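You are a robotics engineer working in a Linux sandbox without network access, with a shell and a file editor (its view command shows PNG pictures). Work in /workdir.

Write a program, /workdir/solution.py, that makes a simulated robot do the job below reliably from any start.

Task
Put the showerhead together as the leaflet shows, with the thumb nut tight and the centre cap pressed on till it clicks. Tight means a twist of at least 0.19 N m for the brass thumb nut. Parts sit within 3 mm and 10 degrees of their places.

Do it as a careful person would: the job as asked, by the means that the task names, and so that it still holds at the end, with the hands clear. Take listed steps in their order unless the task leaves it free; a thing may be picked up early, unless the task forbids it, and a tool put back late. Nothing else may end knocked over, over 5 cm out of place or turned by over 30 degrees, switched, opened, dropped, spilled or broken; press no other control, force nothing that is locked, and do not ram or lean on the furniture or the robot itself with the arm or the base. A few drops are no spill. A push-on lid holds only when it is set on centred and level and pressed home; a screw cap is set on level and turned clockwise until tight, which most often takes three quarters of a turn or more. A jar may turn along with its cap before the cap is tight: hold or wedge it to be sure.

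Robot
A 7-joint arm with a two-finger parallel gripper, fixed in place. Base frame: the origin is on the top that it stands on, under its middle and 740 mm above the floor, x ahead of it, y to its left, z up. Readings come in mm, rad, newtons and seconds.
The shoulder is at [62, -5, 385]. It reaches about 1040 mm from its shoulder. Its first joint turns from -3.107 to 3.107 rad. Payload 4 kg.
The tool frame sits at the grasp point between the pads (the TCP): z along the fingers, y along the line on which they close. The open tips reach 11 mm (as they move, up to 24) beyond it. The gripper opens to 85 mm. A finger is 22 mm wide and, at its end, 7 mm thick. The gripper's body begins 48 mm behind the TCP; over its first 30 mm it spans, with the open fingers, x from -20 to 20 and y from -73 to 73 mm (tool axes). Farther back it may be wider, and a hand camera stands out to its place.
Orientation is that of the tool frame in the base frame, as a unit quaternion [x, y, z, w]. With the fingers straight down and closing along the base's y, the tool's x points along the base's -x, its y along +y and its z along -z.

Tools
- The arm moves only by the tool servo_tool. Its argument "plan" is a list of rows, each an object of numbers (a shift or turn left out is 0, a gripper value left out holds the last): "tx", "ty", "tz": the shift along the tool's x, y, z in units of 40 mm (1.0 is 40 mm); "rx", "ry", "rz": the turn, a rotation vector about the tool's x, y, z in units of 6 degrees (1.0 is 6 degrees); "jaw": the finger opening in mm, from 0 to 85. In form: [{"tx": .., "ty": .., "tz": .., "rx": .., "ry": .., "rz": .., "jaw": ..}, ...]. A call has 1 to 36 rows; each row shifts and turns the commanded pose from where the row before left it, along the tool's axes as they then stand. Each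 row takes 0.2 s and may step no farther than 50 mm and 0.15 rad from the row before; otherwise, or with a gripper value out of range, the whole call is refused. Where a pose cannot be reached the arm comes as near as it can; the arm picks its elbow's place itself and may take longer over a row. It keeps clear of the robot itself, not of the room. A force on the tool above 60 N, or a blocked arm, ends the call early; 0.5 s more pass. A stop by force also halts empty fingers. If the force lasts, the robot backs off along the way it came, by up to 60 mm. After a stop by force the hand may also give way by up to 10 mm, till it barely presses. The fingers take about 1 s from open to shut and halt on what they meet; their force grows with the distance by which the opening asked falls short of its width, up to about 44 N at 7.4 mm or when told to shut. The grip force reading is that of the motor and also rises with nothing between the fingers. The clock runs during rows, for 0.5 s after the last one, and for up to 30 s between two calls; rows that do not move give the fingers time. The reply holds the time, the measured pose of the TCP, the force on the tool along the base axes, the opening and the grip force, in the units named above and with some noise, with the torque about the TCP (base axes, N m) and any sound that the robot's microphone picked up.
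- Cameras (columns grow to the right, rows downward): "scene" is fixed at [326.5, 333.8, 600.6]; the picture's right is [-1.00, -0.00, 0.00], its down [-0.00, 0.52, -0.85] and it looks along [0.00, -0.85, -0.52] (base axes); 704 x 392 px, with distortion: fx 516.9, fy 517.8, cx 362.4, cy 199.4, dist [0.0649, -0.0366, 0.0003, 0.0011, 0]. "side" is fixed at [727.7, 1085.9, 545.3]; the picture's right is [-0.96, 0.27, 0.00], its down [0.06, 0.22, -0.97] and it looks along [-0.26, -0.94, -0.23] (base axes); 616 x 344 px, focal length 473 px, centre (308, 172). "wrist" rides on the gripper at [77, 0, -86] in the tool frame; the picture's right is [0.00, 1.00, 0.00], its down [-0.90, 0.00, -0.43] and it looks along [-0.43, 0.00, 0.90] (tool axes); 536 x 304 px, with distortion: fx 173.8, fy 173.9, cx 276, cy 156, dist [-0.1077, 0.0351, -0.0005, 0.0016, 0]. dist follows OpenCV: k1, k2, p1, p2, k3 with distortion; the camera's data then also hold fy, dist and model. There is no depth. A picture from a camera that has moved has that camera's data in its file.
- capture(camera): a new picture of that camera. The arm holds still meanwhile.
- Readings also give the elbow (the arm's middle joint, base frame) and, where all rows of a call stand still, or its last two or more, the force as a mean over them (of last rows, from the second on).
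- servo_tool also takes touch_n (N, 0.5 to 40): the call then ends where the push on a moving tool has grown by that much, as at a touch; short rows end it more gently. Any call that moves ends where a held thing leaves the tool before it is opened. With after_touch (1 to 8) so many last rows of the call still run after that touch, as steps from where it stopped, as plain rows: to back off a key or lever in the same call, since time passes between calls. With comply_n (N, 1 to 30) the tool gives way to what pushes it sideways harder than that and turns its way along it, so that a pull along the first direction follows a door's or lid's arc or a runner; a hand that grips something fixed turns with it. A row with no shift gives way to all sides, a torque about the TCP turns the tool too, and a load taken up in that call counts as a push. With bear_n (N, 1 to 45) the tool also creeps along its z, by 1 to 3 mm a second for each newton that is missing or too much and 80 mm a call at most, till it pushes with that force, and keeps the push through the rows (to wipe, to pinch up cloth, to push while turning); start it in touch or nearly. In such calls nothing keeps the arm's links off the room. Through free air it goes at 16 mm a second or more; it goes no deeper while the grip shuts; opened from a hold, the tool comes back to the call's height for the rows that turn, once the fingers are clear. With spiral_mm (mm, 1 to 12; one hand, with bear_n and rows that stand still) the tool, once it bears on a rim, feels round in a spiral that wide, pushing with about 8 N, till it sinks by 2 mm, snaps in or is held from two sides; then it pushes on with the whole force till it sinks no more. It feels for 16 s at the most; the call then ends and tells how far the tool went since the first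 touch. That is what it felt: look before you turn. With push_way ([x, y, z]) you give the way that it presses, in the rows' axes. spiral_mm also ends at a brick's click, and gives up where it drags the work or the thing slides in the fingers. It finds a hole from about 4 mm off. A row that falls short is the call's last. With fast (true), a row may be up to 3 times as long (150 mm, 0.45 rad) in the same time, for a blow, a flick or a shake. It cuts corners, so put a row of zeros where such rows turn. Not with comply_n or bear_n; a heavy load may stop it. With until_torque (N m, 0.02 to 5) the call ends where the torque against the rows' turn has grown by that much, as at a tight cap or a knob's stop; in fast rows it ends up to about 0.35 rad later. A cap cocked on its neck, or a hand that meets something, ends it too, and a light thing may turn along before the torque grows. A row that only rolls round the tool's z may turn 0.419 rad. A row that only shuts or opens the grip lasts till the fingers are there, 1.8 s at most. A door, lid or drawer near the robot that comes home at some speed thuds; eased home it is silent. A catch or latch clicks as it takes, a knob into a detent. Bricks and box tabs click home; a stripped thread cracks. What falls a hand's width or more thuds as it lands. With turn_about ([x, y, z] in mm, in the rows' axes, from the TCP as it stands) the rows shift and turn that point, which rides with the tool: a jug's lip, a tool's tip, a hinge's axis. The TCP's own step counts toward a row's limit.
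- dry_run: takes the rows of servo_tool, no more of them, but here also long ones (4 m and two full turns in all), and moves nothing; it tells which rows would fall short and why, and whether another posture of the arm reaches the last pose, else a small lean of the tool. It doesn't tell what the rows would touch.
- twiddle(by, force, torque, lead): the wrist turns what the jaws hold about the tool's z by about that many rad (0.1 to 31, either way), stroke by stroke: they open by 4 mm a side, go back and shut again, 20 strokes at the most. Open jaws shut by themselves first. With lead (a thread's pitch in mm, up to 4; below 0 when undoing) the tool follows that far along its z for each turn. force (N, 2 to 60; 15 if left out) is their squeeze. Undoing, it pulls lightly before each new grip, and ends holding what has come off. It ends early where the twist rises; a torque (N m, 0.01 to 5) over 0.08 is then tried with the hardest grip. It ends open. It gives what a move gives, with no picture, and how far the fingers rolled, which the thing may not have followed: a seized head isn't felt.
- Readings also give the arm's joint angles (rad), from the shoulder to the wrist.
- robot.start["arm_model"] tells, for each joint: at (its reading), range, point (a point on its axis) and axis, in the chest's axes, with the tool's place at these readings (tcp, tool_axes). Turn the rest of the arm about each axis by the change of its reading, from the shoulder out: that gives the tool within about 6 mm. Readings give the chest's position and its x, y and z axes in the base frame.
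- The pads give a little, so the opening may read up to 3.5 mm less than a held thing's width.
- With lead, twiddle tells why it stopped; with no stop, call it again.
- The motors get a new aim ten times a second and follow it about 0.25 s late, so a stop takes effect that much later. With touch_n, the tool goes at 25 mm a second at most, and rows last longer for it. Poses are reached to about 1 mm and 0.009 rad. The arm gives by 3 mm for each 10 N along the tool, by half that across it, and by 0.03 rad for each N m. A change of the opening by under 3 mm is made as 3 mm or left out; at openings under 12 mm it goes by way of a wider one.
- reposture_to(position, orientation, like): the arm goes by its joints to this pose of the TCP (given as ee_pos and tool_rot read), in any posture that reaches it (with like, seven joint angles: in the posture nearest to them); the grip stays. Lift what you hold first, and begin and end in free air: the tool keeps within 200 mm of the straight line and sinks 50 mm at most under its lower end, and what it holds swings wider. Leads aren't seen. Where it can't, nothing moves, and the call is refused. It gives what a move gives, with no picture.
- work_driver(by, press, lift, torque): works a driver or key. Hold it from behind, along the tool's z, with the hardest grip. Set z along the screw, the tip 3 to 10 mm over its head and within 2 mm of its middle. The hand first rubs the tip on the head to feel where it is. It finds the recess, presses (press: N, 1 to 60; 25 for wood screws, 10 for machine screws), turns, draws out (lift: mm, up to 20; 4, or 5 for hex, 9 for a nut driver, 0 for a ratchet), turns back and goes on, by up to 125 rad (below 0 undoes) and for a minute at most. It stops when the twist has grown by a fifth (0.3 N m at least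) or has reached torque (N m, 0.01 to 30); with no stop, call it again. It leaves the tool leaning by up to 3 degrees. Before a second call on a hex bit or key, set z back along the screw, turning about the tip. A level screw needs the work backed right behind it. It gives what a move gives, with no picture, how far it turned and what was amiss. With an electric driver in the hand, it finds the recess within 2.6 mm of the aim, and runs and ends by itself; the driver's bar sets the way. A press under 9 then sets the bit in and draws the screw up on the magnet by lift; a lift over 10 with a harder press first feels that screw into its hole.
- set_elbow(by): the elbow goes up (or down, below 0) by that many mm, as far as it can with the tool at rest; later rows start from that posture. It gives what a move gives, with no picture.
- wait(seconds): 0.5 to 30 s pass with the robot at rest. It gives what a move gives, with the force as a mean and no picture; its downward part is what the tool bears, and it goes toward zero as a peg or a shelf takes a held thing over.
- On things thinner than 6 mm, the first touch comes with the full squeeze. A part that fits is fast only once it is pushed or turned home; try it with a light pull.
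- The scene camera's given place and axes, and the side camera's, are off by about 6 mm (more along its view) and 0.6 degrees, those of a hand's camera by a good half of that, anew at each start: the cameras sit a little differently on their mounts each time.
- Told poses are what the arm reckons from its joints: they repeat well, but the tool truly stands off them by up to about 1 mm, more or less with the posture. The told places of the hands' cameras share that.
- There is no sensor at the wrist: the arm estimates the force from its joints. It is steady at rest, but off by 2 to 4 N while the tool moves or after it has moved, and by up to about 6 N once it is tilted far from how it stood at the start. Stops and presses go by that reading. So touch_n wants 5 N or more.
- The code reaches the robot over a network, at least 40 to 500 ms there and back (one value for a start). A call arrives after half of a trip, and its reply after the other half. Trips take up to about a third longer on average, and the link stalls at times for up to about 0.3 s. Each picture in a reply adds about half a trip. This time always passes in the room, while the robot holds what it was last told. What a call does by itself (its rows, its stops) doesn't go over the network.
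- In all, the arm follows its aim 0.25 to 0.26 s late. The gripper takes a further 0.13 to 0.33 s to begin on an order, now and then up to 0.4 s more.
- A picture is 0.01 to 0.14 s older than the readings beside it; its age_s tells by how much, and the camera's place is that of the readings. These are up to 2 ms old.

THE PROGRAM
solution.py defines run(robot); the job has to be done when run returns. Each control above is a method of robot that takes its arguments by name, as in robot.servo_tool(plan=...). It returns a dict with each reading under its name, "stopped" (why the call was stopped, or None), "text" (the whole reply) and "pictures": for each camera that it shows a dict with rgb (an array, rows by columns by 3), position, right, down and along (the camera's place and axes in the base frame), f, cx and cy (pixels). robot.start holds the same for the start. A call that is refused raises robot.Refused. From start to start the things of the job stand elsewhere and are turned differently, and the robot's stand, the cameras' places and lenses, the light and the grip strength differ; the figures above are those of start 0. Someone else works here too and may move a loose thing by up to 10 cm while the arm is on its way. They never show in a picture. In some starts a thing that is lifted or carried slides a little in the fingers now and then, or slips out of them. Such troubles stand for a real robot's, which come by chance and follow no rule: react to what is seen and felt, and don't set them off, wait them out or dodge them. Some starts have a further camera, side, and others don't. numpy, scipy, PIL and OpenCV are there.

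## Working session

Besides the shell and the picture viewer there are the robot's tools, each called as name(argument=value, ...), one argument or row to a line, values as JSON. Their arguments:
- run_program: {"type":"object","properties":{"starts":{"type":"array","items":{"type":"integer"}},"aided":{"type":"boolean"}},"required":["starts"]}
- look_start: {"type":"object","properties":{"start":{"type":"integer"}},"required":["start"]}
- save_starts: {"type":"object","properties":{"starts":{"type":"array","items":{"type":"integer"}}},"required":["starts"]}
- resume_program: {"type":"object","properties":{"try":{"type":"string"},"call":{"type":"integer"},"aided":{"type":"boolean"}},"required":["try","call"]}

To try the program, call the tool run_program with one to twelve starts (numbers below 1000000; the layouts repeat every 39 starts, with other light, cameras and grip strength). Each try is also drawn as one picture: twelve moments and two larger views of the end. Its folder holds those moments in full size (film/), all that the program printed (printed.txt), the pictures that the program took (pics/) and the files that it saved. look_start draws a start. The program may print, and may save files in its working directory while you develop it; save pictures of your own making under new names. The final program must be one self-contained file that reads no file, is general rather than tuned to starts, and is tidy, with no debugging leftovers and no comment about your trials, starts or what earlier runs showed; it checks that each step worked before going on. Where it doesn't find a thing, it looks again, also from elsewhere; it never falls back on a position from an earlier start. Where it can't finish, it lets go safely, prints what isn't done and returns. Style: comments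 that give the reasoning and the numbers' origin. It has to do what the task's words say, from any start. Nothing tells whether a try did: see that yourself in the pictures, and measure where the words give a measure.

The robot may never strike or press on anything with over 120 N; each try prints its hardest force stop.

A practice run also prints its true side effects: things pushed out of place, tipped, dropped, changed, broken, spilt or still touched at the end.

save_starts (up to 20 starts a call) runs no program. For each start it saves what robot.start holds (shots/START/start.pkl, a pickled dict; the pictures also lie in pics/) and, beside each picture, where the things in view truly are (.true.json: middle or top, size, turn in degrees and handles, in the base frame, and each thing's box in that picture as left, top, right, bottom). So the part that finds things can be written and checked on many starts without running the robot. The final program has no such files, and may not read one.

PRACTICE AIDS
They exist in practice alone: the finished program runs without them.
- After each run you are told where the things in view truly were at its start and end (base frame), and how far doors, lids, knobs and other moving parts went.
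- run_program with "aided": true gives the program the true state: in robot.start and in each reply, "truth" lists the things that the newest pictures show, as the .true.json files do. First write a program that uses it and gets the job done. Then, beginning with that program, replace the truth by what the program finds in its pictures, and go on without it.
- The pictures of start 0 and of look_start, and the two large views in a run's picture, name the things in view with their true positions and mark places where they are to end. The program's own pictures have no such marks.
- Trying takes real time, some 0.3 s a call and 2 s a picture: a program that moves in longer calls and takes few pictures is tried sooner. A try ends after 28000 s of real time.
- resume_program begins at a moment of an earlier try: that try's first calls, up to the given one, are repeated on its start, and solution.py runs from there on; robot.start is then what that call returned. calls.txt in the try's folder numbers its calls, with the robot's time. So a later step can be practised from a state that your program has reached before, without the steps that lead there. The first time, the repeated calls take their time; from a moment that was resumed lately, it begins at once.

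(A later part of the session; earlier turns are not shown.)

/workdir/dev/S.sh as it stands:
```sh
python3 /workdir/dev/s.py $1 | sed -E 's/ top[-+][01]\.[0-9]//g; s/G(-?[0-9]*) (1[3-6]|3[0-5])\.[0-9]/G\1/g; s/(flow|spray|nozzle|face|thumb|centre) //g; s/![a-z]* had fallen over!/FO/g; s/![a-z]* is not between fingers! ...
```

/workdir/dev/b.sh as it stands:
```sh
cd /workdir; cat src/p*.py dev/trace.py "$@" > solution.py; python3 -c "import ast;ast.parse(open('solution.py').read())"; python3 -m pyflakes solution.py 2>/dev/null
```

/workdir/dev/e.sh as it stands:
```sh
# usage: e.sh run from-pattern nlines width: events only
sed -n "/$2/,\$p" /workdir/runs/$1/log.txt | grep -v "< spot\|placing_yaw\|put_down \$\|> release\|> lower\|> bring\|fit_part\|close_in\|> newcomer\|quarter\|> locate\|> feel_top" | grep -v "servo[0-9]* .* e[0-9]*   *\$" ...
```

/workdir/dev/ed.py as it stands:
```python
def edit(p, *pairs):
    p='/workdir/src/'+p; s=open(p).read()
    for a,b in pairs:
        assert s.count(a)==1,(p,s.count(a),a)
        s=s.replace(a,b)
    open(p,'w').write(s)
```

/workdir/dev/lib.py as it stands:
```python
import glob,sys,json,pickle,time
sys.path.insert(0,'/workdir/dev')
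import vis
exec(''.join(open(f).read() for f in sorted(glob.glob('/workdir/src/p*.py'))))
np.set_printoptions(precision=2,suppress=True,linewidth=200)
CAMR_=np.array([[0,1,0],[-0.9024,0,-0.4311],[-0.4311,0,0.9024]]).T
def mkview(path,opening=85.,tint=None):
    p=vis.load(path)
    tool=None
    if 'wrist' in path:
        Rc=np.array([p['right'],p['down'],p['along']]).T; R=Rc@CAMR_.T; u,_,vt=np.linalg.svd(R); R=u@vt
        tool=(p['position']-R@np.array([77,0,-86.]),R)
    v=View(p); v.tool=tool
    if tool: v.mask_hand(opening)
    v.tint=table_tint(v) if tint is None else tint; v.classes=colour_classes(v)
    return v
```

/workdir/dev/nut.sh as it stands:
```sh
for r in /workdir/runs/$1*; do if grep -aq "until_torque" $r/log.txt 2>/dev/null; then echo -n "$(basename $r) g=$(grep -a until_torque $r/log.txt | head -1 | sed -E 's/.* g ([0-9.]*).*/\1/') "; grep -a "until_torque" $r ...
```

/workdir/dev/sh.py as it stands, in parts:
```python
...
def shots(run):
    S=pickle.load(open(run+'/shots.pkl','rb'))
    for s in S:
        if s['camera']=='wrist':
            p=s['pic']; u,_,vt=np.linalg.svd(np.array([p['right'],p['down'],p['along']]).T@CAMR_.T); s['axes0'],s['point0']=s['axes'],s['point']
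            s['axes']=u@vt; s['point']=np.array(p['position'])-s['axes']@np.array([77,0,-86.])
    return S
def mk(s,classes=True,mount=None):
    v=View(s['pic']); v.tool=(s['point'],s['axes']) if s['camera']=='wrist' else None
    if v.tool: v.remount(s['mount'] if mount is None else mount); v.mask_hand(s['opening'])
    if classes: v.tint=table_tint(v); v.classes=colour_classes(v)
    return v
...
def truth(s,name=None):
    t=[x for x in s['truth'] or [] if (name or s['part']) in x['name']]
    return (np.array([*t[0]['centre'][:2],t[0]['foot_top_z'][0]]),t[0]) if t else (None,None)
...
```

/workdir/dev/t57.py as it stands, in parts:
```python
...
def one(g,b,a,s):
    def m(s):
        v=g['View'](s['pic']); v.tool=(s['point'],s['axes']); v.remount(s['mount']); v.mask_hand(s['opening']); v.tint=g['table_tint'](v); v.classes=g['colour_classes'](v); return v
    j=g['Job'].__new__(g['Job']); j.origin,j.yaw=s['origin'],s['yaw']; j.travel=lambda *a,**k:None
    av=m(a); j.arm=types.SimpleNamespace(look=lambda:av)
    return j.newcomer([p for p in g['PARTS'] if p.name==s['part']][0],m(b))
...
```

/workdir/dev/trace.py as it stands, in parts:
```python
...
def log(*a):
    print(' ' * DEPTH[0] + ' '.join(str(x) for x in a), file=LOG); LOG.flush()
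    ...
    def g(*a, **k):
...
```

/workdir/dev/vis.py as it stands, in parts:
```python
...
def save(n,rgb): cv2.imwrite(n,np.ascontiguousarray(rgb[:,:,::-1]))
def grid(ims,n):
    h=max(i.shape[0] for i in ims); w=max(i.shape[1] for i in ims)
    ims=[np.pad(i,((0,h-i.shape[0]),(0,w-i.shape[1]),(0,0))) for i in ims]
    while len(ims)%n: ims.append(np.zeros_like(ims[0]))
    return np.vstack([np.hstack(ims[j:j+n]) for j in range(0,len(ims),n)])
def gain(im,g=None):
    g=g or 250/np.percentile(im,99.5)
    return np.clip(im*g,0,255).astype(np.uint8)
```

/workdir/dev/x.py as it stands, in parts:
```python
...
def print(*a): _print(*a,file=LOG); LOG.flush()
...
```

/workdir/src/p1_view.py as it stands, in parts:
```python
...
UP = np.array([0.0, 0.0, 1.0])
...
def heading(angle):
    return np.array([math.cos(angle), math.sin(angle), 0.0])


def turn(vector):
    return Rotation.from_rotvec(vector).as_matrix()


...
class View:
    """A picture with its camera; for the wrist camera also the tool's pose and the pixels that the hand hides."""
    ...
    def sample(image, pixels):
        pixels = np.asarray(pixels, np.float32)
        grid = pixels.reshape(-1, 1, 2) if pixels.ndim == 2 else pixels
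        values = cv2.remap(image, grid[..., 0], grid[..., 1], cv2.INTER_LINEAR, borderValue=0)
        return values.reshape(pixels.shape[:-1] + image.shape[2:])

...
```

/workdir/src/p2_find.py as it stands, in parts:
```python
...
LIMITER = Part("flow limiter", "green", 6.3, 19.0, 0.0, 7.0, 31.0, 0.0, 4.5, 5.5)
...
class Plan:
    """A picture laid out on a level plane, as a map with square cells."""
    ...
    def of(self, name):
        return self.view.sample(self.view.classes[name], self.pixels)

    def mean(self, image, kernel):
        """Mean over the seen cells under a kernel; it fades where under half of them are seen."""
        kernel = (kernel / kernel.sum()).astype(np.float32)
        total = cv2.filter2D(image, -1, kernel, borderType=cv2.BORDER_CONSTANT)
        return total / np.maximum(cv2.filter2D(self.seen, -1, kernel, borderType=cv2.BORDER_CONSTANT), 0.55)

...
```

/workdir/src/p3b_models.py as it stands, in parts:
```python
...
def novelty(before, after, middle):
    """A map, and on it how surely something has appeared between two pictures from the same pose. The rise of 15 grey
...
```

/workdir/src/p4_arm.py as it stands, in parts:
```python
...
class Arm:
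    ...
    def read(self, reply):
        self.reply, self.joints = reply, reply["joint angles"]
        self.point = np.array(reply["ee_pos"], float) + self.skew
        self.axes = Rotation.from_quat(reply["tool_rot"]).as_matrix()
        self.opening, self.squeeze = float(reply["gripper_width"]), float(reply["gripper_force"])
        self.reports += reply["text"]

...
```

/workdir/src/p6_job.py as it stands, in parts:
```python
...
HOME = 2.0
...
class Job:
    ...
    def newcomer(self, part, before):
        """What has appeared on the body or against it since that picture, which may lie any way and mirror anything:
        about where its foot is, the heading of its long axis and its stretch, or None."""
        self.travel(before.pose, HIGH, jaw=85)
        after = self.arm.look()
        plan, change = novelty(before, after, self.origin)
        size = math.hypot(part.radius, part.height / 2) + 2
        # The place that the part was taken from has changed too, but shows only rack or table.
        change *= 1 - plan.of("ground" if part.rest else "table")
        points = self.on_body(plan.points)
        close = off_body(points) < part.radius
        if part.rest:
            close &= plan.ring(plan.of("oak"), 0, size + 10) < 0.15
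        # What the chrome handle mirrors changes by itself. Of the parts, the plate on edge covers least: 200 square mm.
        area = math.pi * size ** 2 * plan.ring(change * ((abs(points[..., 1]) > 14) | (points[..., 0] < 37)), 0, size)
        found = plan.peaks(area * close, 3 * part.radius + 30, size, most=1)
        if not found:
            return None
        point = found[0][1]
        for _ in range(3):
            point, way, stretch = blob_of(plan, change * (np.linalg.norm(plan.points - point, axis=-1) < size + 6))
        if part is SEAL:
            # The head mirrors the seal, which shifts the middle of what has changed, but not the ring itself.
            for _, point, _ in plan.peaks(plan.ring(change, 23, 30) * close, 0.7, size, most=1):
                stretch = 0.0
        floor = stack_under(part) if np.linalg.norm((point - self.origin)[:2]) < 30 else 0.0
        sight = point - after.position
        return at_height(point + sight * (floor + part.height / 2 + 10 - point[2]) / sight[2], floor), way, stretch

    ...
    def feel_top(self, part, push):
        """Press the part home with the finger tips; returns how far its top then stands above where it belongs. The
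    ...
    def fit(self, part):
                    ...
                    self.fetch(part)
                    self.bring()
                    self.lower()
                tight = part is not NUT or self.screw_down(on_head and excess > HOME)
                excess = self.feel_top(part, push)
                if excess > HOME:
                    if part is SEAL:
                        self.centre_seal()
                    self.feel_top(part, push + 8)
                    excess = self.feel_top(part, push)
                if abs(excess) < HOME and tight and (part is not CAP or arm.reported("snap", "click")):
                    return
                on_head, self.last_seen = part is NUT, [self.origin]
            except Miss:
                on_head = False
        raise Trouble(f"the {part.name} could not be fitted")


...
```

```bash
cd /workdir; sh dev/S.sh 065 520 | grep -v "^==" ; sh dev/nut.sh 065 | grep .
```

```text
   limi: G 33.1 | seal: G4 38.1 | roto: G 49.8 | cham: G 43.0 | mat: G12 69.2 69.4 63.7 | plat: G24 69.2 | nut: G 79.3 screwT | cap: G <snap> 82.9 80.5
   limi: G 33.3 | seal: G 37.4 | roto: G4 50.0 | cham: G 42.6 | mat: G12 63.9 | plat: G24 68.3 | nut: G NB G 79.0 screwT | cap: G 84.0 <snap> 82.9
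   limi: G 32.5 | seal: G 36.9 | roto: G16 50.8 | cham: G 42.8 | mat: G 69.0 68.6 63.7 | plat: G 69.5 | nut: G 79.4 screwT | cap: G-8 LEFT#314 ! tool)! G LEFT#335 ! tool)! G FO G-38 FO G-38 FO G 84.0 <snap> 78.9
   limi: G 31.2 top-3.3 G 39.0 c.. !limiter was not found! !limiter was not found!
   limi: G24 30.8 | seal: G 39.1 | roto: G 50.2 | cham: G 42.6 | mat: G 64.0 | plat: G12 67.7 | nut: G 79.6 screwT | cap: REPOS G 84.6 <snap> 79.9
   limi: G 32.3 | seal: G 37.3 | roto: G8 50.3 | cham: G 43.3 | mat: G 64.1 | plat: G-4 68.2 | nut: G 79.3 screwT | cap: G <snap> 82.7 82.7
   limi: G 32.5 | seal: G 37.7 | roto: G 50.2 | cham: G 42.9 | mat: G12 64.1 | plat: G28 68.5 | nut: G 79.1 screwT | cap: G <snap> 83.0 83.0
   limi: G 32.6 | seal: G 37.6 | roto: G 50.0 | cham: G 43.2 | mat: G 69.4 69.6 65.3 | plat: G4 69.4 | nut: G-4 79.7 screwT | cap: REPOS G 84.3 <snap> 82.5
   limi: G12 31.2 | seal: G 37.1 | roto: G 49.9 | cham: G 42.9 | mat: G4 63.9 | plat: G16 69.1 | nut: G 79.3 screwT | cap: REPOS G MOVED G 84.2 <snap> 82.7
   limi: G 32.2 | seal: G4 29.9 37.1 | roto: G 69.6 61.4 61.8 61.2 62.0 61.3 62.2 60.9 61.3 64.6 !rotor does not go down to its seat! 2.9 G 69.7 69.8 50.5 | cham: G 42.9 | mat: G8 69.6 69.6 64.2 | plat: G16 69.8 | nut: G 79.3 screwT | cap: G 88.9 88.9 84.2 <snap> 82.8
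   limi: G 33.0 | seal: G 38.9 | roto: G8 51.1 | cham: G-4 52.5 53.0 42.9 | mat: G 68.9 69.8 63.6 | plat: G12 68.7 | nut: G 79.5 screwT | cap: REPOS G MOVED G <snap> 82.9 79.7
   limi: G 32.9 | seal: G 37.4 | roto: G 70.2 71.0 49.9 | cham: G MOVED G 43.0 | mat: G8 64.6 | plat: G20 69.7 | nut: G 79.3 screwT | cap: G <snap> 82.8 82.8
065_start149 g=20.3 - - - R18 - - - - - - R34 R5 R4 R4 R7 R7 R2 
065_start150 g=43.9 - - - - - - - - - - R16 R7 R3 R3 R5 R2 R2 
065_start151 g=24.2 - - - - - - - - - - R17 R3 R3 R4 R4 R6 R8 
065_start153 g=27.3 - R3 - - R3 - - - - R23 - - R3 R5 R25 R3 R3 R5 R8 R3 R3 
065_start154 g=44.9 - - R3 - - - - R21 - - - R27 R6 R4 R3 R2 R2 R2 
065_start155 g=39.5 - - - - - R6 - - - - - R8 R3 R3 R3 R3 R5 
065_start156 g=37.2 - - - - R10 - R11 R36 R9 - R19 R9 R11 - R32 R6 R7 R2 R2 R2 R2 
065_start157 g=40.8 - - - - - - - - - - R16 R5 R3 R3 R3 R2 R3 
065_start158 g=39.1 - - - - - - - - - R24 R31 R2 R4 R3 R2 R5 R2 
065_start159 g=26.3 - - - - - - - - - - R11 R25 R3 R4 R3 R5 R5 R4 
065_start160 g=38.4 - - - - - R6 - - - - - R14 R5 R3 R3 R3 R3 R3 
```

```bash
cd /workdir; grep -a -A75 "> fit flow" runs/065_start152/log.txt | grep -av "< spot\|begin_part" | cut -c1-215 | sed 's/the commanded pose now.*"\]//'
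```

```text
> fit flow limiter 
 #15 t32 servo7 [ 115.91 -541.93  310.23] F [0.3 1.5 1. ] Tz 0.1 w 85.0 g 0.0 J3 -0.74 J7 1.33 e696   
 #16 t35 servo13 [ 159.91 -455.63  310.23] F [-0.7  0.1  0.9] Tz 0.04 w 85.0 g 0.0 J3 -0.41 J7 -0.18 e756   
 #17 shot7 wrist 
 > put_down 
 > fetch flow limiter 
  > locate flow limiter 
   #18 t38 servo1 [ 174.38 -434.72  309.68] F [-1.6 -0.5  2.3] Tz 0.01 w 85.0 g 0.1 J3 -0.42 J7 -0.19 e763   
   #19 shot8 wrist 
   > close_in flow limiter [ 167.  -415.    13.3] 
    #20 t41 servo5 [ 147.99 -339.74  150.08] F [-0.2 -0.2  2.5] Tz 0.11 w 85.0 g 0.0 J3 -0.30 J7 -0.34 e741   
    #21 shot9 wrist 
   < close_in [view,0.89,[ 167.  -415.    13.3]]
   < fit_part Fit([ 167.17 -415.57    0.  ],0.92,0.25)
  < locate [[ 167.17 -415.57    9.5 ],[0. 0. 1.],[view,view]]
  < choose_grip P([ 169.65 -418.04   31.39],-45,0)
  #22 t44 servo5 [ 169.95 -418.19  149.18] F [0.1 1.9 2.2] Tz 0.02 w 25.4 g 0.1 J3 -0.47 J7 0.09 e705   
  #23 t45 servo2 [ 169.75 -418.39   76.18] F [0.5 1.6 2.5] Tz 0.22 w 25.4 g 0.0 J3 -0.35 J7 0.02 e664   
  #24 shot10 wrist 
  < fit_part Fit([ 167.78 -416.34   -0.  ],0.93,0.08)
  > grip flow limiter [ 167.17 -415.57    0.  ] P([ 169.65 -418.04   31.39],-45,0) 
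   #25 t47 servo1 [ 169.23 -417.93   61.48] F [0.9 1.  1.8] Tz 0.06 w 25.4 g 0.1 J3 -0.32 J7 0.01 e654   
   #26 t49 servo7 [ 169.23 -417.83   31.28] F [0.2 0.8 2.5] Tz 0.03 w 25.4 g 0.1 J3 -0.27 J7 -0.01 e633 {'touch_n': 8.0}  
   #27 t52 servo3 [ 169.23 -417.93   31.48] F [0.3 0.8 2.3] Tz 0.03 w 12.9 g 38.5 J3 -0.27 J7 -0.01 e634   
   #28 t53 servo3 [ 169.13 -418.33   46.88] F [0.5 0.5 1.9] Tz -0.02 w 12.9 g 39.1 J3 -0.29 J7 0.00 e644 {'touch_n': 25.0}  foot 15.4
 > bring 
  < placing_yaw -2.96
  #29 t55 servo3 [ 168.83 -417.63  129.88] F [-1.1  1.1  0.7] Tz 0.03 w 12.9 g 38.7 J3 -0.44 J7 0.07 e696   
  #30 t59 servo17 [ 158.83 -533.93  129.58] F [-1.3  0.1  1.4] Tz 0.19 w 12.9 g 38.2 J3 0.13 J7 -1.47 e659   
 > lower 
  < placing_yaw -2.96
  > feel_down [ 161.64 -532.83   31.  ] -2.96 
   #31 t60 servo1 [ 158.63 -533.63  129.68] F [-1.3  0.6  1.6] Tz 0.19 w 12.9 g 38.6 J3 0.13 J7 -1.47 e660   
   #32 t65 servo19 [ 158.23 -533.03   62.68] F [-0.3  1.6  2.5] Tz 0.1 w 12.9 g 39.0 J3 0.12 J7 -1.45 e621 {'touch_n': 8.0} ["stopped in row 19: touch; the commanded pose now lies on the row's line, as far along as 
  < feel_down 0.19
  > release 
   #33 t68 servo3 [ 158.23 -533.03   62.58] F [0.  1.5 1.6] Tz 0.1 w 22.2 g 0.1 J3 0.12 J7 -1.45 e620   
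   #34 t69 servo3 [ 158.53 -532.53   77.08] F [-0.7  0.   0.5] Tz 0.06 w 22.2 g 0.1 J3 0.13 J7 -1.45 e630   
   #35 t71 servo2 [ 158.53 -533.13  130.28] F [0.  0.3 0.9] Tz 0.13 w 22.2 g 0.1 J3 0.15 J7 -1.45 e660   
 > feel_top flow limiter 10.00 
  > hover [ 155.24 -533.98   50.  ] 0 0.00 
   #36 t72 servo1 [ 155.83 -533.83  130.18] F [0.2 0.8 2.4] Tz 0.12 w 0.0 g 27.7 J3 0.15 J7 -1.45 e660   
  < hover P([ 155.24 -533.98   74.14],-170,0)
  #37 t77 servo17 [ 155.33 -533.63   70.88] F [-1.6  0.7  2.1] Tz 0.09 w 0.0 g 27.7 J3 0.14 J7 -1.42 e625 {'touch_n': 10.0} ["stopped in row 17: touch; the commanded pose now lies on the row's line, as far along as 
  #38 t79 servo3 [ 154.83 -533.33  134.68] F [-1.3  1.4  2.1] Tz -0.12 w 0.0 g 27.9 J3 0.17 J7 -1.43 e662   
 < feel_top -3.27
 > put_down 
  #39 t80 servo1 [ 155.53 -533.53  150.68] F [-0.6  0.1  1.1] Tz -0.02 w 0.0 g 28.2 J3 0.18 J7 -1.43 e670   
 > clear_body flow limiter view 
  > newcomer flow limiter view 
   #40 t82 servo6 [ 155.43 -533.33  309.98] F [-1.4 -0.1  1.5] Tz -0.06 w 0.0 g 27.7 J3 0.21 J7 -1.47 e725   
   #41 t86 servo13 [ 160.03 -455.53  309.78] F [ 0.3 -0.3  1.2] Tz 0.05 w 85.0 g 0.1 J3 -0.17 J7 -0.08 e761   
   #42 shot11 wrist 
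  < newcomer [[ 168.51 -539.11   39.  ],0.42,0.50]
  < choose_grip P([ 168.51 -539.11   64.39],-130,0)
  #43 t90 servo8 [ 168.6  -539.8   150.98] F [0.7 2.4 2.3] Tz 0.0 w 25.7 g 0.1 J3 0.07 J7 -0.85 e667   
  #44 t92 servo1 [ 168.1  -538.7   128.98] F [0.2 1.5 2. ] Tz 0.03 w 25.7 g 0.0 J3 0.07 J7 -0.84 e656   
  > grip flow limiter [ 168.51 -539.11   39.  ] P([ 168.51 -539.11   64.39],-130,0) {'clear': np.float64(65.60709326019563)}
   #45 t93 servo1 [ 168.2  -538.8   129.18] F [0.3 1.3 2.1] Tz 0.03 w 25.7 g 0.1 J3 0.07 J7 -0.84 e656   
   #46 t97 servo14 [ 168.6  -539.8    70.68] F [0.3 2.7 4.2] Tz -0.11 w 26.1 g 0.6 J3 0.07 J7 -0.83 e621 {'touch_n': 8.0} ["stopped in row 14: touch; the commanded pose now lies on the row's line, as far along as th
   #47 t98 servo1 [ 168.6  -539.9    71.78] F [1.2 1.6 2. ] Tz -0.11 w 25.7 g 0.0 J3 0.07 J7 -0.83 e622   
   #48 t101 servo3 [ 168.2  -539.5    71.78] F [0.2 2.6 2.1] Tz -0.26 w 11.7 g 38.9 J3 0.07 J7 -0.83 e622   
   #49 t103 servo3 [ 168.2  -539.4    71.78] F [0.6 2.2 1.4] Tz -0.16 w 11.7 g 39.5 J3 0.08 J7 -0.83 e623 {'touch_n': 25.0} ["stopped in row 3: touch; the commanded pose now lies on the row's line, as far along as t
   > release 
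    #50 t104 servo3 [ 168.4  -539.5    71.78] F [1.6 0.9 1.4] Tz -0.14 w 23.0 g 0.0 J3 0.07 J7 -0.83 e623   
    #51 t106 servo3 [ 168.2  -538.9    87.28] F [1.2 1.  1.3] Tz -0.04 w 23.0 g 0.1 J3 0.08 J7 -0.83 e632   
    #52 t108 servo2 [ 168.4  -539.4   130.68] F [0.7 1.1 1.6] Tz -0.02 w 23.0 g 0.1 J3 0.09 J7 -0.83 e657   
  !  grip Miss('the flow limiter is not between the fingers')
  > put_down 
```

```bash
cd /workdir; grep -a -A175 "> fit flow" runs/065_start152/log.txt | tail -100 | grep -a "shot\|newcomer \[\|touch\|grip\|clear_body\|set_down" | cut -c1-150 | sed 's/J3.*touch_n//' | head -24; cat > dev/t58.py <<'E'
exec(open('/workdir/dev/sh.py').read())
run=sys.argv[1]; S=shots('/workdir/runs/'+run); b=mk(S[int(sys.argv[2])]); ims=[]
for k in map(int,sys.argv[3:]):
    s=S[k]; a=mk(s)
    plan,ch=novelty(b,a,s['origin'])
    n=ch.shape[0]; c=slice(n//2-40,n//2+40)
    ims+=[cv2.resize(x[c,c],None,fx=4.5,fy=4.5,interpolation=cv2.INTER_CUBIC) for x in (vis.gain(View.sample(b.rgb,Plan(b,s['origin'],290,25.,1.5).pixels)),vis.gain(View.sample(a.rgb,plan.pixels)),np.uint8(np.dstack([ch*255]*3)))]
vis.save('/workdir/dev/o.png',vis.grid(ims,3))
E
python3 dev/t58.py 065_start152 7 11 12 13
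```

```text
   #32 t65 servo19 [ 158.23 -533.03   62.68] F [-0.3  1.6  2.5] Tz 0.1 w 12.9 g 39.0 ': 8.0} ["stopped in row 19: touch
  #37 t77 servo17 [ 155.33 -533.63   70.88] F [-1.6  0.7  2.1] Tz 0.09 w 0.0 g 27.7 ': 10.0} ["stopped in row 17: touch
 > clear_body flow limiter view 
   #42 shot11 wrist 
  < newcomer [[ 168.51 -539.11   39.  ],0.42,0.50]
  < choose_grip P([ 168.51 -539.11   64.39],-130,0)
  > grip flow limiter [ 168.51 -539.11   39.  ] P([ 168.51 -539.11   64.39],-130,0) {'clear': np.float64(65.60709326019563)}
   #46 t97 servo14 [ 168.6  -539.8    70.68] F [0.3 2.7 4.2] Tz -0.11 w 26.1 g 0.6 ': 8.0} ["stopped in row 14: touch; 
   #49 t103 servo3 [ 168.2  -539.4    71.78] F [0.6 2.2 1.4] Tz -0.16 w 11.7 g 39.5 ': 25.0} ["stopped in row 3: touch;
  !  grip Miss('the flow limiter is not between the fingers')
   #56 shot12 wrist 
 < clear_body True
   #58 shot13 wrist 
   #60 shot14 wrist 
   #61 shot15 scene 
   #62 shot16 side 
   #64 shot17 wrist 
   #65 shot18 scene 
   #66 shot19 side 
   #68 shot20 wrist 
   #70 shot21 wrist 
   #72 shot22 wrist 
   #73 shot23 scene 
   #74 shot24 side 
```

View /workdir/dev/o.png

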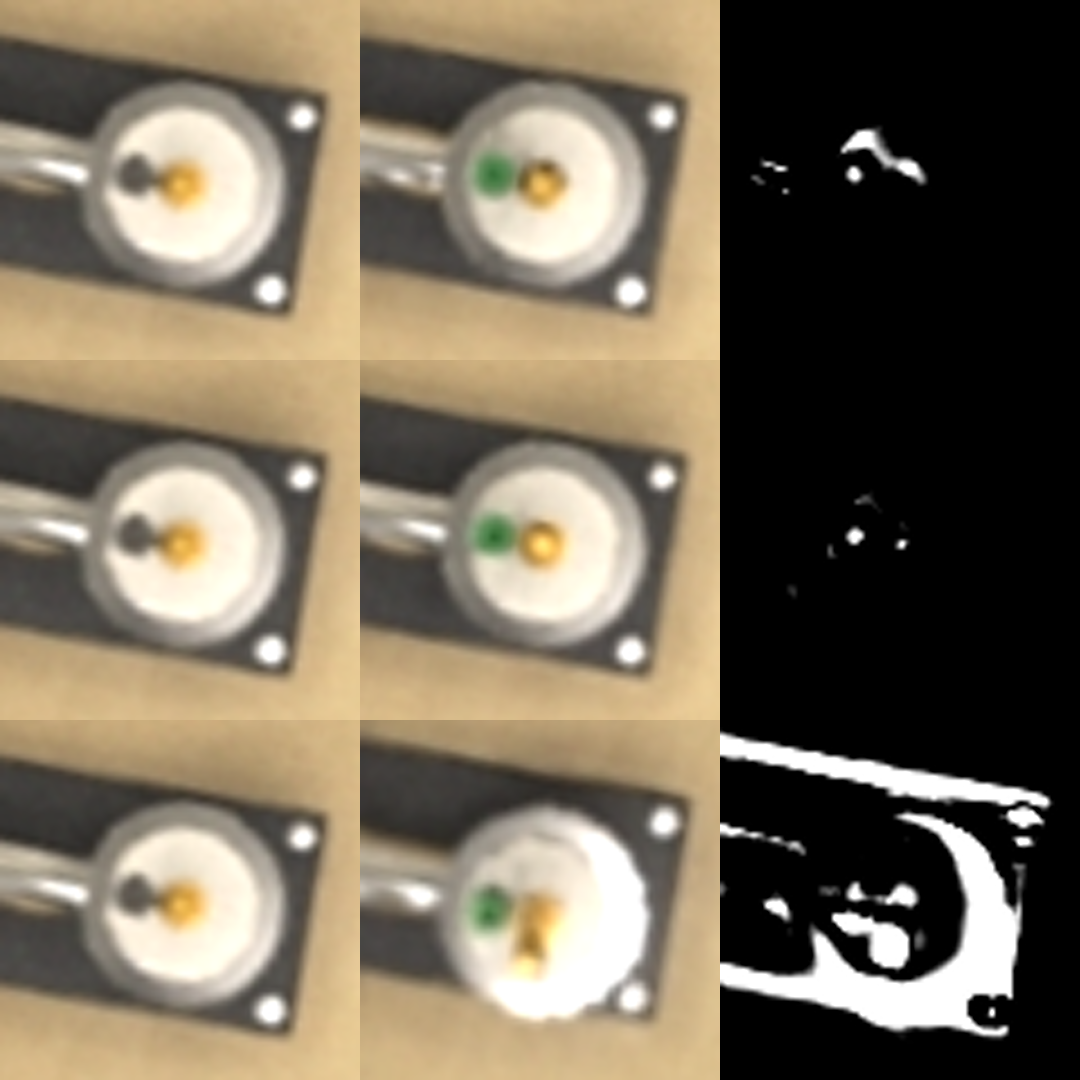

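```bash
cd /workdir; cat > dev/ft.py <<'E'
import glob,re,sys,collections,numpy as np
D=collections.defaultdict(list)
for r in sorted(glob.glob('/workdir/runs/05[47]*')+glob.glob('/workdir/runs/06[3-9]*')+glob.glob('/workdir/runs/0[7-9]*')):
    try: L=open(r+'/log.txt',errors='ignore').read().split('\n')
    except: continue
    p=None
    for l in L:
        m=re.search(r'> feel_top (.*) [\d.]+ ',l)
        if m: p=m[1]
        m=re.search(r'< feel_top (\S+)',l)
        if m: D[p].append((float(m[1]),r[-12:]))
for p,v in D.items():
    x=np.array([a for a,_ in v]); g=x[abs(x)<2]
    print(p,len(x),'mean %.2f sd %.2f min %.2f max %.2f'%(g.mean(),g.std(),g.min(),g.max()),[(a,b) for a,b in v if abs(a)>1.4])
E
python3 dev/ft.py; cat > solution.py <<'E'
def run(robot):
    print(robot.start['ee_pos'])
    r=robot.servo_tool(plan=[{'tz':0.1}]*13, touch_n=10.0)
    for k in range(12):
        r=robot.servo_tool(plan=[{'tz':0.025}], touch_n=10.0)
        c=robot.capture(camera='wrist') if k%2 else {}
        print(r.get('ee_pos'), r['wrist_force'], r['gripper_width'], r['stopped'], [ (t['centre'],t['foot_top_z'],t['tilt']) for t in c.get('truth',[]) if 'limiter' in t['name']])
E
```

```text
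flow limiter 60 mean -0.53 sd 0.30 min -1.32 max 0.41 [(-3.27, '065_start152')]
seal 64 mean -0.27 sd 0.30 min -0.94 max 0.54 [(5.01, '057_start124'), (4.81, '057_start124'), (4.89, '057_start124'), (4.32, '063_start135'), (-4.84, '064_start141')]
rotor 58 mean -0.69 sd 0.27 min -1.33 max -0.06 []
spray chamber 58 mean -0.26 sd 0.26 min -0.81 max 0.26 []
nozzle mat 58 mean -0.46 sd 0.28 min -1.21 max 0.33 []
face plate 58 mean -0.49 sd 0.37 min -1.24 max 0.93 []
thumb nut 64 mean -0.65 sd 0.24 min -1.15 max -0.03 [(3.03, '063_start128'), (2.93, '063_start128'), (2.73, '063_start128'), (6.73, '063_start132'), (6.73, '063_start132'), (6.83, '063_start132')]
centre cap 58 mean -0.71 sd 0.30 min -1.26 max 0.04 []
```

resume_program(
  try="runs/065_start152",
  call=36,
  aided=true,
)

```text
start 152: the program ran to its end; ended at 95 s after 19 calls; force stops 0; side effects: hs limiter is still touched; picture: runs/066_start152/film.png
truly, at the start (base frame, mm): green flow limiter middle [167.0, -416.0, 10.0], turned -63.0 degrees; black seal middle [310.0, -660.0, 20.0], turned 114.0 degrees; orange rotor middle [374.0, -441.0, 5.0], turned 133.0 degrees; white spray chamber middle [-4.0, -455.0, 11.0], turned 25.0 degrees; blue nozzle mat middle [342.0, -731.0, 25.0], turned 134.0 degrees; chrome face plate middle [373.0, -803.0, 22.0], turned 99.0 degrees; brass thumb nut middle [82.0, -429.0, 5.0], turned 81.0 degrees; white centre cap middle [27.0, -388.0, 7.0], turned -155.0 degrees
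truly, at the end (base frame, mm): green flow limiter middle [162.0, -533.0, 40.0], turned 172.0 degrees; black seal middle [310.0, -660.0, 20.0], turned 114.0 degrees; orange rotor middle [374.0, -441.0, 5.0], turned 133.0 degrees; white spray chamber middle [-4.0, -455.0, 11.0], turned 25.0 degrees; blue nozzle mat middle [342.0, -731.0, 25.0], turned 134.0 degrees; chrome face plate middle [373.0, -803.0, 22.0], turned 99.0 degrees; brass thumb nut middle [82.0, -429.0, 5.0], turned 81.0 degrees; white centre cap middle [27.0, -388.0, 7.0], turned -155.0 degrees; leaflet middle [6.0, -781.0, 133.0], turned 155.0 degrees; oak peg board middle [342.0, -731.0, 13.0], turned 114.0 degrees
[156.1, -535.6, 133.3]
[155.4, -535.4, 80.0] [-1.3, 0.2, 1.3] 0.0 None []
[155.7, -535.4, 78.9] [-1.3, 0.5, 1.4] 0.0 None [([162.0, -533.0, 41.0], [31.0, 50.0], 0)]
[155.6, -535.2, 77.5] [-0.5, 0.9, 1.7] 0.0 None []
[155.5, -535.3, 76.7] [-0.1, 0.9, 1.4] 0.0 None [([162.0, -533.0, 41.0], [31.0, 50.0], 0)]
[155.6, -535.4, 75.5] [0.0, 0.3, 0.7] 0.0 None []
[155.8, -535.2, 74.7] [0.6, 0.1, 0.9] 0.0 None [([162.0, -533.0, 41.0], [31.0, 50.0], 0)]
[155.6, -535.6, 74.0] [1.2, 0.4, 1.7] 0.0 None []
[155.6, -535.6, 74.0] [1.4, 0.9, 3.6] 0.0 None [([162.0, -533.0, 40.0], [31.0, 50.0], 0)]
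[155.6, -535.6, 74.0] [1.0, 1.4, 5.4] 0.0 None []
[155.6, -535.6, 73.9] [0.2, 2.6, 8.1] 0.0 None [([162.0, -533.0, 40.0], [31.0, 50.0], 0)]
[155.6, -535.7, 73.9] [0.3, 3.4, 10.0] 0.0 None []
[155.6, -535.7, 73.9] [0.1, 4.0, 12.4] 0.0 None [([162.0, -533.0, 40.0], [31.0, 50.0], 0)]
```

```bash
cd /workdir; rm -rf /tmp/src_old; cp -r src /tmp/src_old; python3 - <<'E'
exec(open('dev/ed.py').read())
edit('p6_job.py',
('''        change *= 1 - plan.of("ground" if part.rest else "table")
''','''        change *= 1 - plan.of("ground" if part.rest else "table")
        if part is LIMITER:
            # It is as dark as its socket, but nothing else is green.
            change = plan.of("green")
'''),
('''                    self.feel_top(part, push + 8)
                    excess = self.feel_top(part, push)
''','''                    self.feel_top(part, push + 8)
                if abs(excess) > HOME:
                    excess = self.feel_top(part, push)
'''))
E
cat > dev/t59.py <<'E'
exec(open('/workdir/dev/t57.py').read().split('n=0')[0])
errs=[];none=0;fp=0
for r in sorted(glob.glob('/workdir/runs/0[3-6]*')):
    try: S=shots(r)
    except Exception: continue
    b=None
    for k,s in enumerate(S):
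        if s['camera']!='wrist': continue
        if s['stack']==['fit'] and s['part']=='flow limiter' and b is None:
            b=s
            if one(new,b,s,s) is not None: fp+=1; print('FP',r,one(new,b,s,s))
        if b and s['stack']==['fit'] and s['part']=='seal':
            w=one(new,b,s,b); sock=s['origin']+15.7*heading(s['yaw'])
            if w is None: none+=1; print('none',r)
            else: errs.append([*((w[0]-sock)@turn(UP*s['yaw']))[:2],w[2]])
        if b and s['stack'] and s['stack'][-1]=='newcomer' and s['part']=='flow limiter':
            o,w=one(old,b,s,s),one(new,b,s,s)
            if o is not None or w is not None: print(r[-12:],k,o and o[0].round(),w and w[0].round(),truth(s)[0],flush=True)
e=np.array(errs); print(len(e),none,fp,e.mean(0),e.std(0),abs(e).max(0))
E
timeout 550 python3 dev/t59.py
```

```text
065_start152 11 [ 169. -539.   39.] [ 162. -533.   39.] None
065_start152 12 None [ 162. -533.   39.] None
114 0 0 [-0.36 -0.03  0.05] [0.35 0.36 0.03] [1.29 1.06 0.14]
```

```bash
cd /workdir; cat > dev/t60.py <<'E'
import collections
exec(open('/workdir/dev/t57.py').read().split('n=0')[0])
D=collections.defaultdict(list)
for r in sorted(glob.glob('/workdir/runs/06[345]*')):
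    S=[s for s in shots(r) if s['stack']==['fit']]
    for b,s in zip(S[1:],S[2:]):
        if np.linalg.norm(b['point']-s['point'])>6: D[b['part']].append(('pose',r)); continue
        w=one(new,b,s,b)
        D[b['part']].append(('none',r) if w is None else (np.linalg.norm((w[0]-s['origin'])[:2]),r))
for p,v in D.items():
    g=[a for a,_ in v if not isinstance(a,str)]
    print(p,len(v),'median %.1f'%np.median(g),[(a if isinstance(a,str) else round(a),r[-3:]) for a,r in v if isinstance(a,str) or a>6])
E
timeout 550 python3 dev/t60.py; sh dev/e.sh 065_start158 "> fit rotor" 34 150
```

```text
seal 35 median 0.8 []
rotor 35 median 1.0 []
spray chamber 35 median 0.9 []
nozzle mat 35 median 0.6 []
face plate 35 median 1.1 []
thumb nut 35 median 1.5 []
> fit rotor 
 > begin_part 
 #70 shot15 wrist 
 > fetch rotor 
 #72 shot16 wrist 
 #74 shot17 wrist 
 < locate [[225.71 -356.01 5. ],[0. 0. 1.],[view,view]]
 < choose_grip P([225.71 -356.01 23.64],-65,0)
 #77 shot18 wrist 
 > grip rotor [225.71 -356.01 0. ] P([225.71 -356.01 23.64],-65,0) 
 #79 t131 servo6 [225.9 -355.5 23.94] w 56.1 g 0.0 T8 
 #81 t134 servo3 [226. -355.9 39.24] w 41.2 g 37.9 T25 foot 14.9
 > feel_down [211.67 -564.63 50.3 ] 4.97 
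 #85 t141 servo14 [211.7 -563.8 93.94] w 41.2 g 36.6 T8 ["row 10: touch] foot 69.6
 #88 t144 servo7 [211.7 -564.3 85.74] w 41.2 g 36.6 T8 ["row 5: touch] foot 61.4
 > feel_down [211.98 -565.79 50.3 ] 4.97 11.10 
 #91 t147 servo5 [211.7 -564.5 86.14] w 41.2 g 37.1 T8 ["row 3: touch] foot 61.8
 #94 t150 servo5 [211.7 -564.3 85.54] w 41.2 g 36.8 T8 ["row 3: touch] foot 61.2
 #97 t153 servo5 [211.6 -564.4 86.34] w 41.2 g 36.7 T8 ["row 3: touch] foot 62.0
 #100 t156 servo5 [211.6 -564.4 85.64] w 40.9 g 37.0 T8 ["row 4: touch] foot 61.3
 #103 t158 servo5 [211.4 -564.8 86.54] w 40.9 g 36.7 T8 ["row 3: touch] foot 62.2
 #106 t161 servo5 [211.4 -564.3 85.24] w 40.9 g 36.0 T8 ["row 4: touch] foot 60.9
 #109 t164 servo5 [211.5 -564.6 85.64] w 40.9 g 36.6 T8 ["row 3: touch] foot 61.3
 #112 t166 servo5 [211.7 -564. 88.94] w 40.9 g 36.7 T8 ["row 3: touch] foot 64.6
 < feel_down 14.31
 < feel_down 14.31
 ! lower Miss('the rotor does not go down to its seat')
 > set_down [-160. -520. 0.] -3.45 140.00 
 #117 t181 servo36 [-159.5 -520.6 27.24] w 40.9 g 36.1 T6 ["row 31: touch] foot 2.9
 > clear_body rotor view 
 #124 shot19 wrist 
 < clear_body True
 > fetch rotor 
 #126 shot20 wrist 
```

```bash
cd /workdir; sh dev/b.sh; awk 'length>120' src/p*.py
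```

```text
(no output)
```

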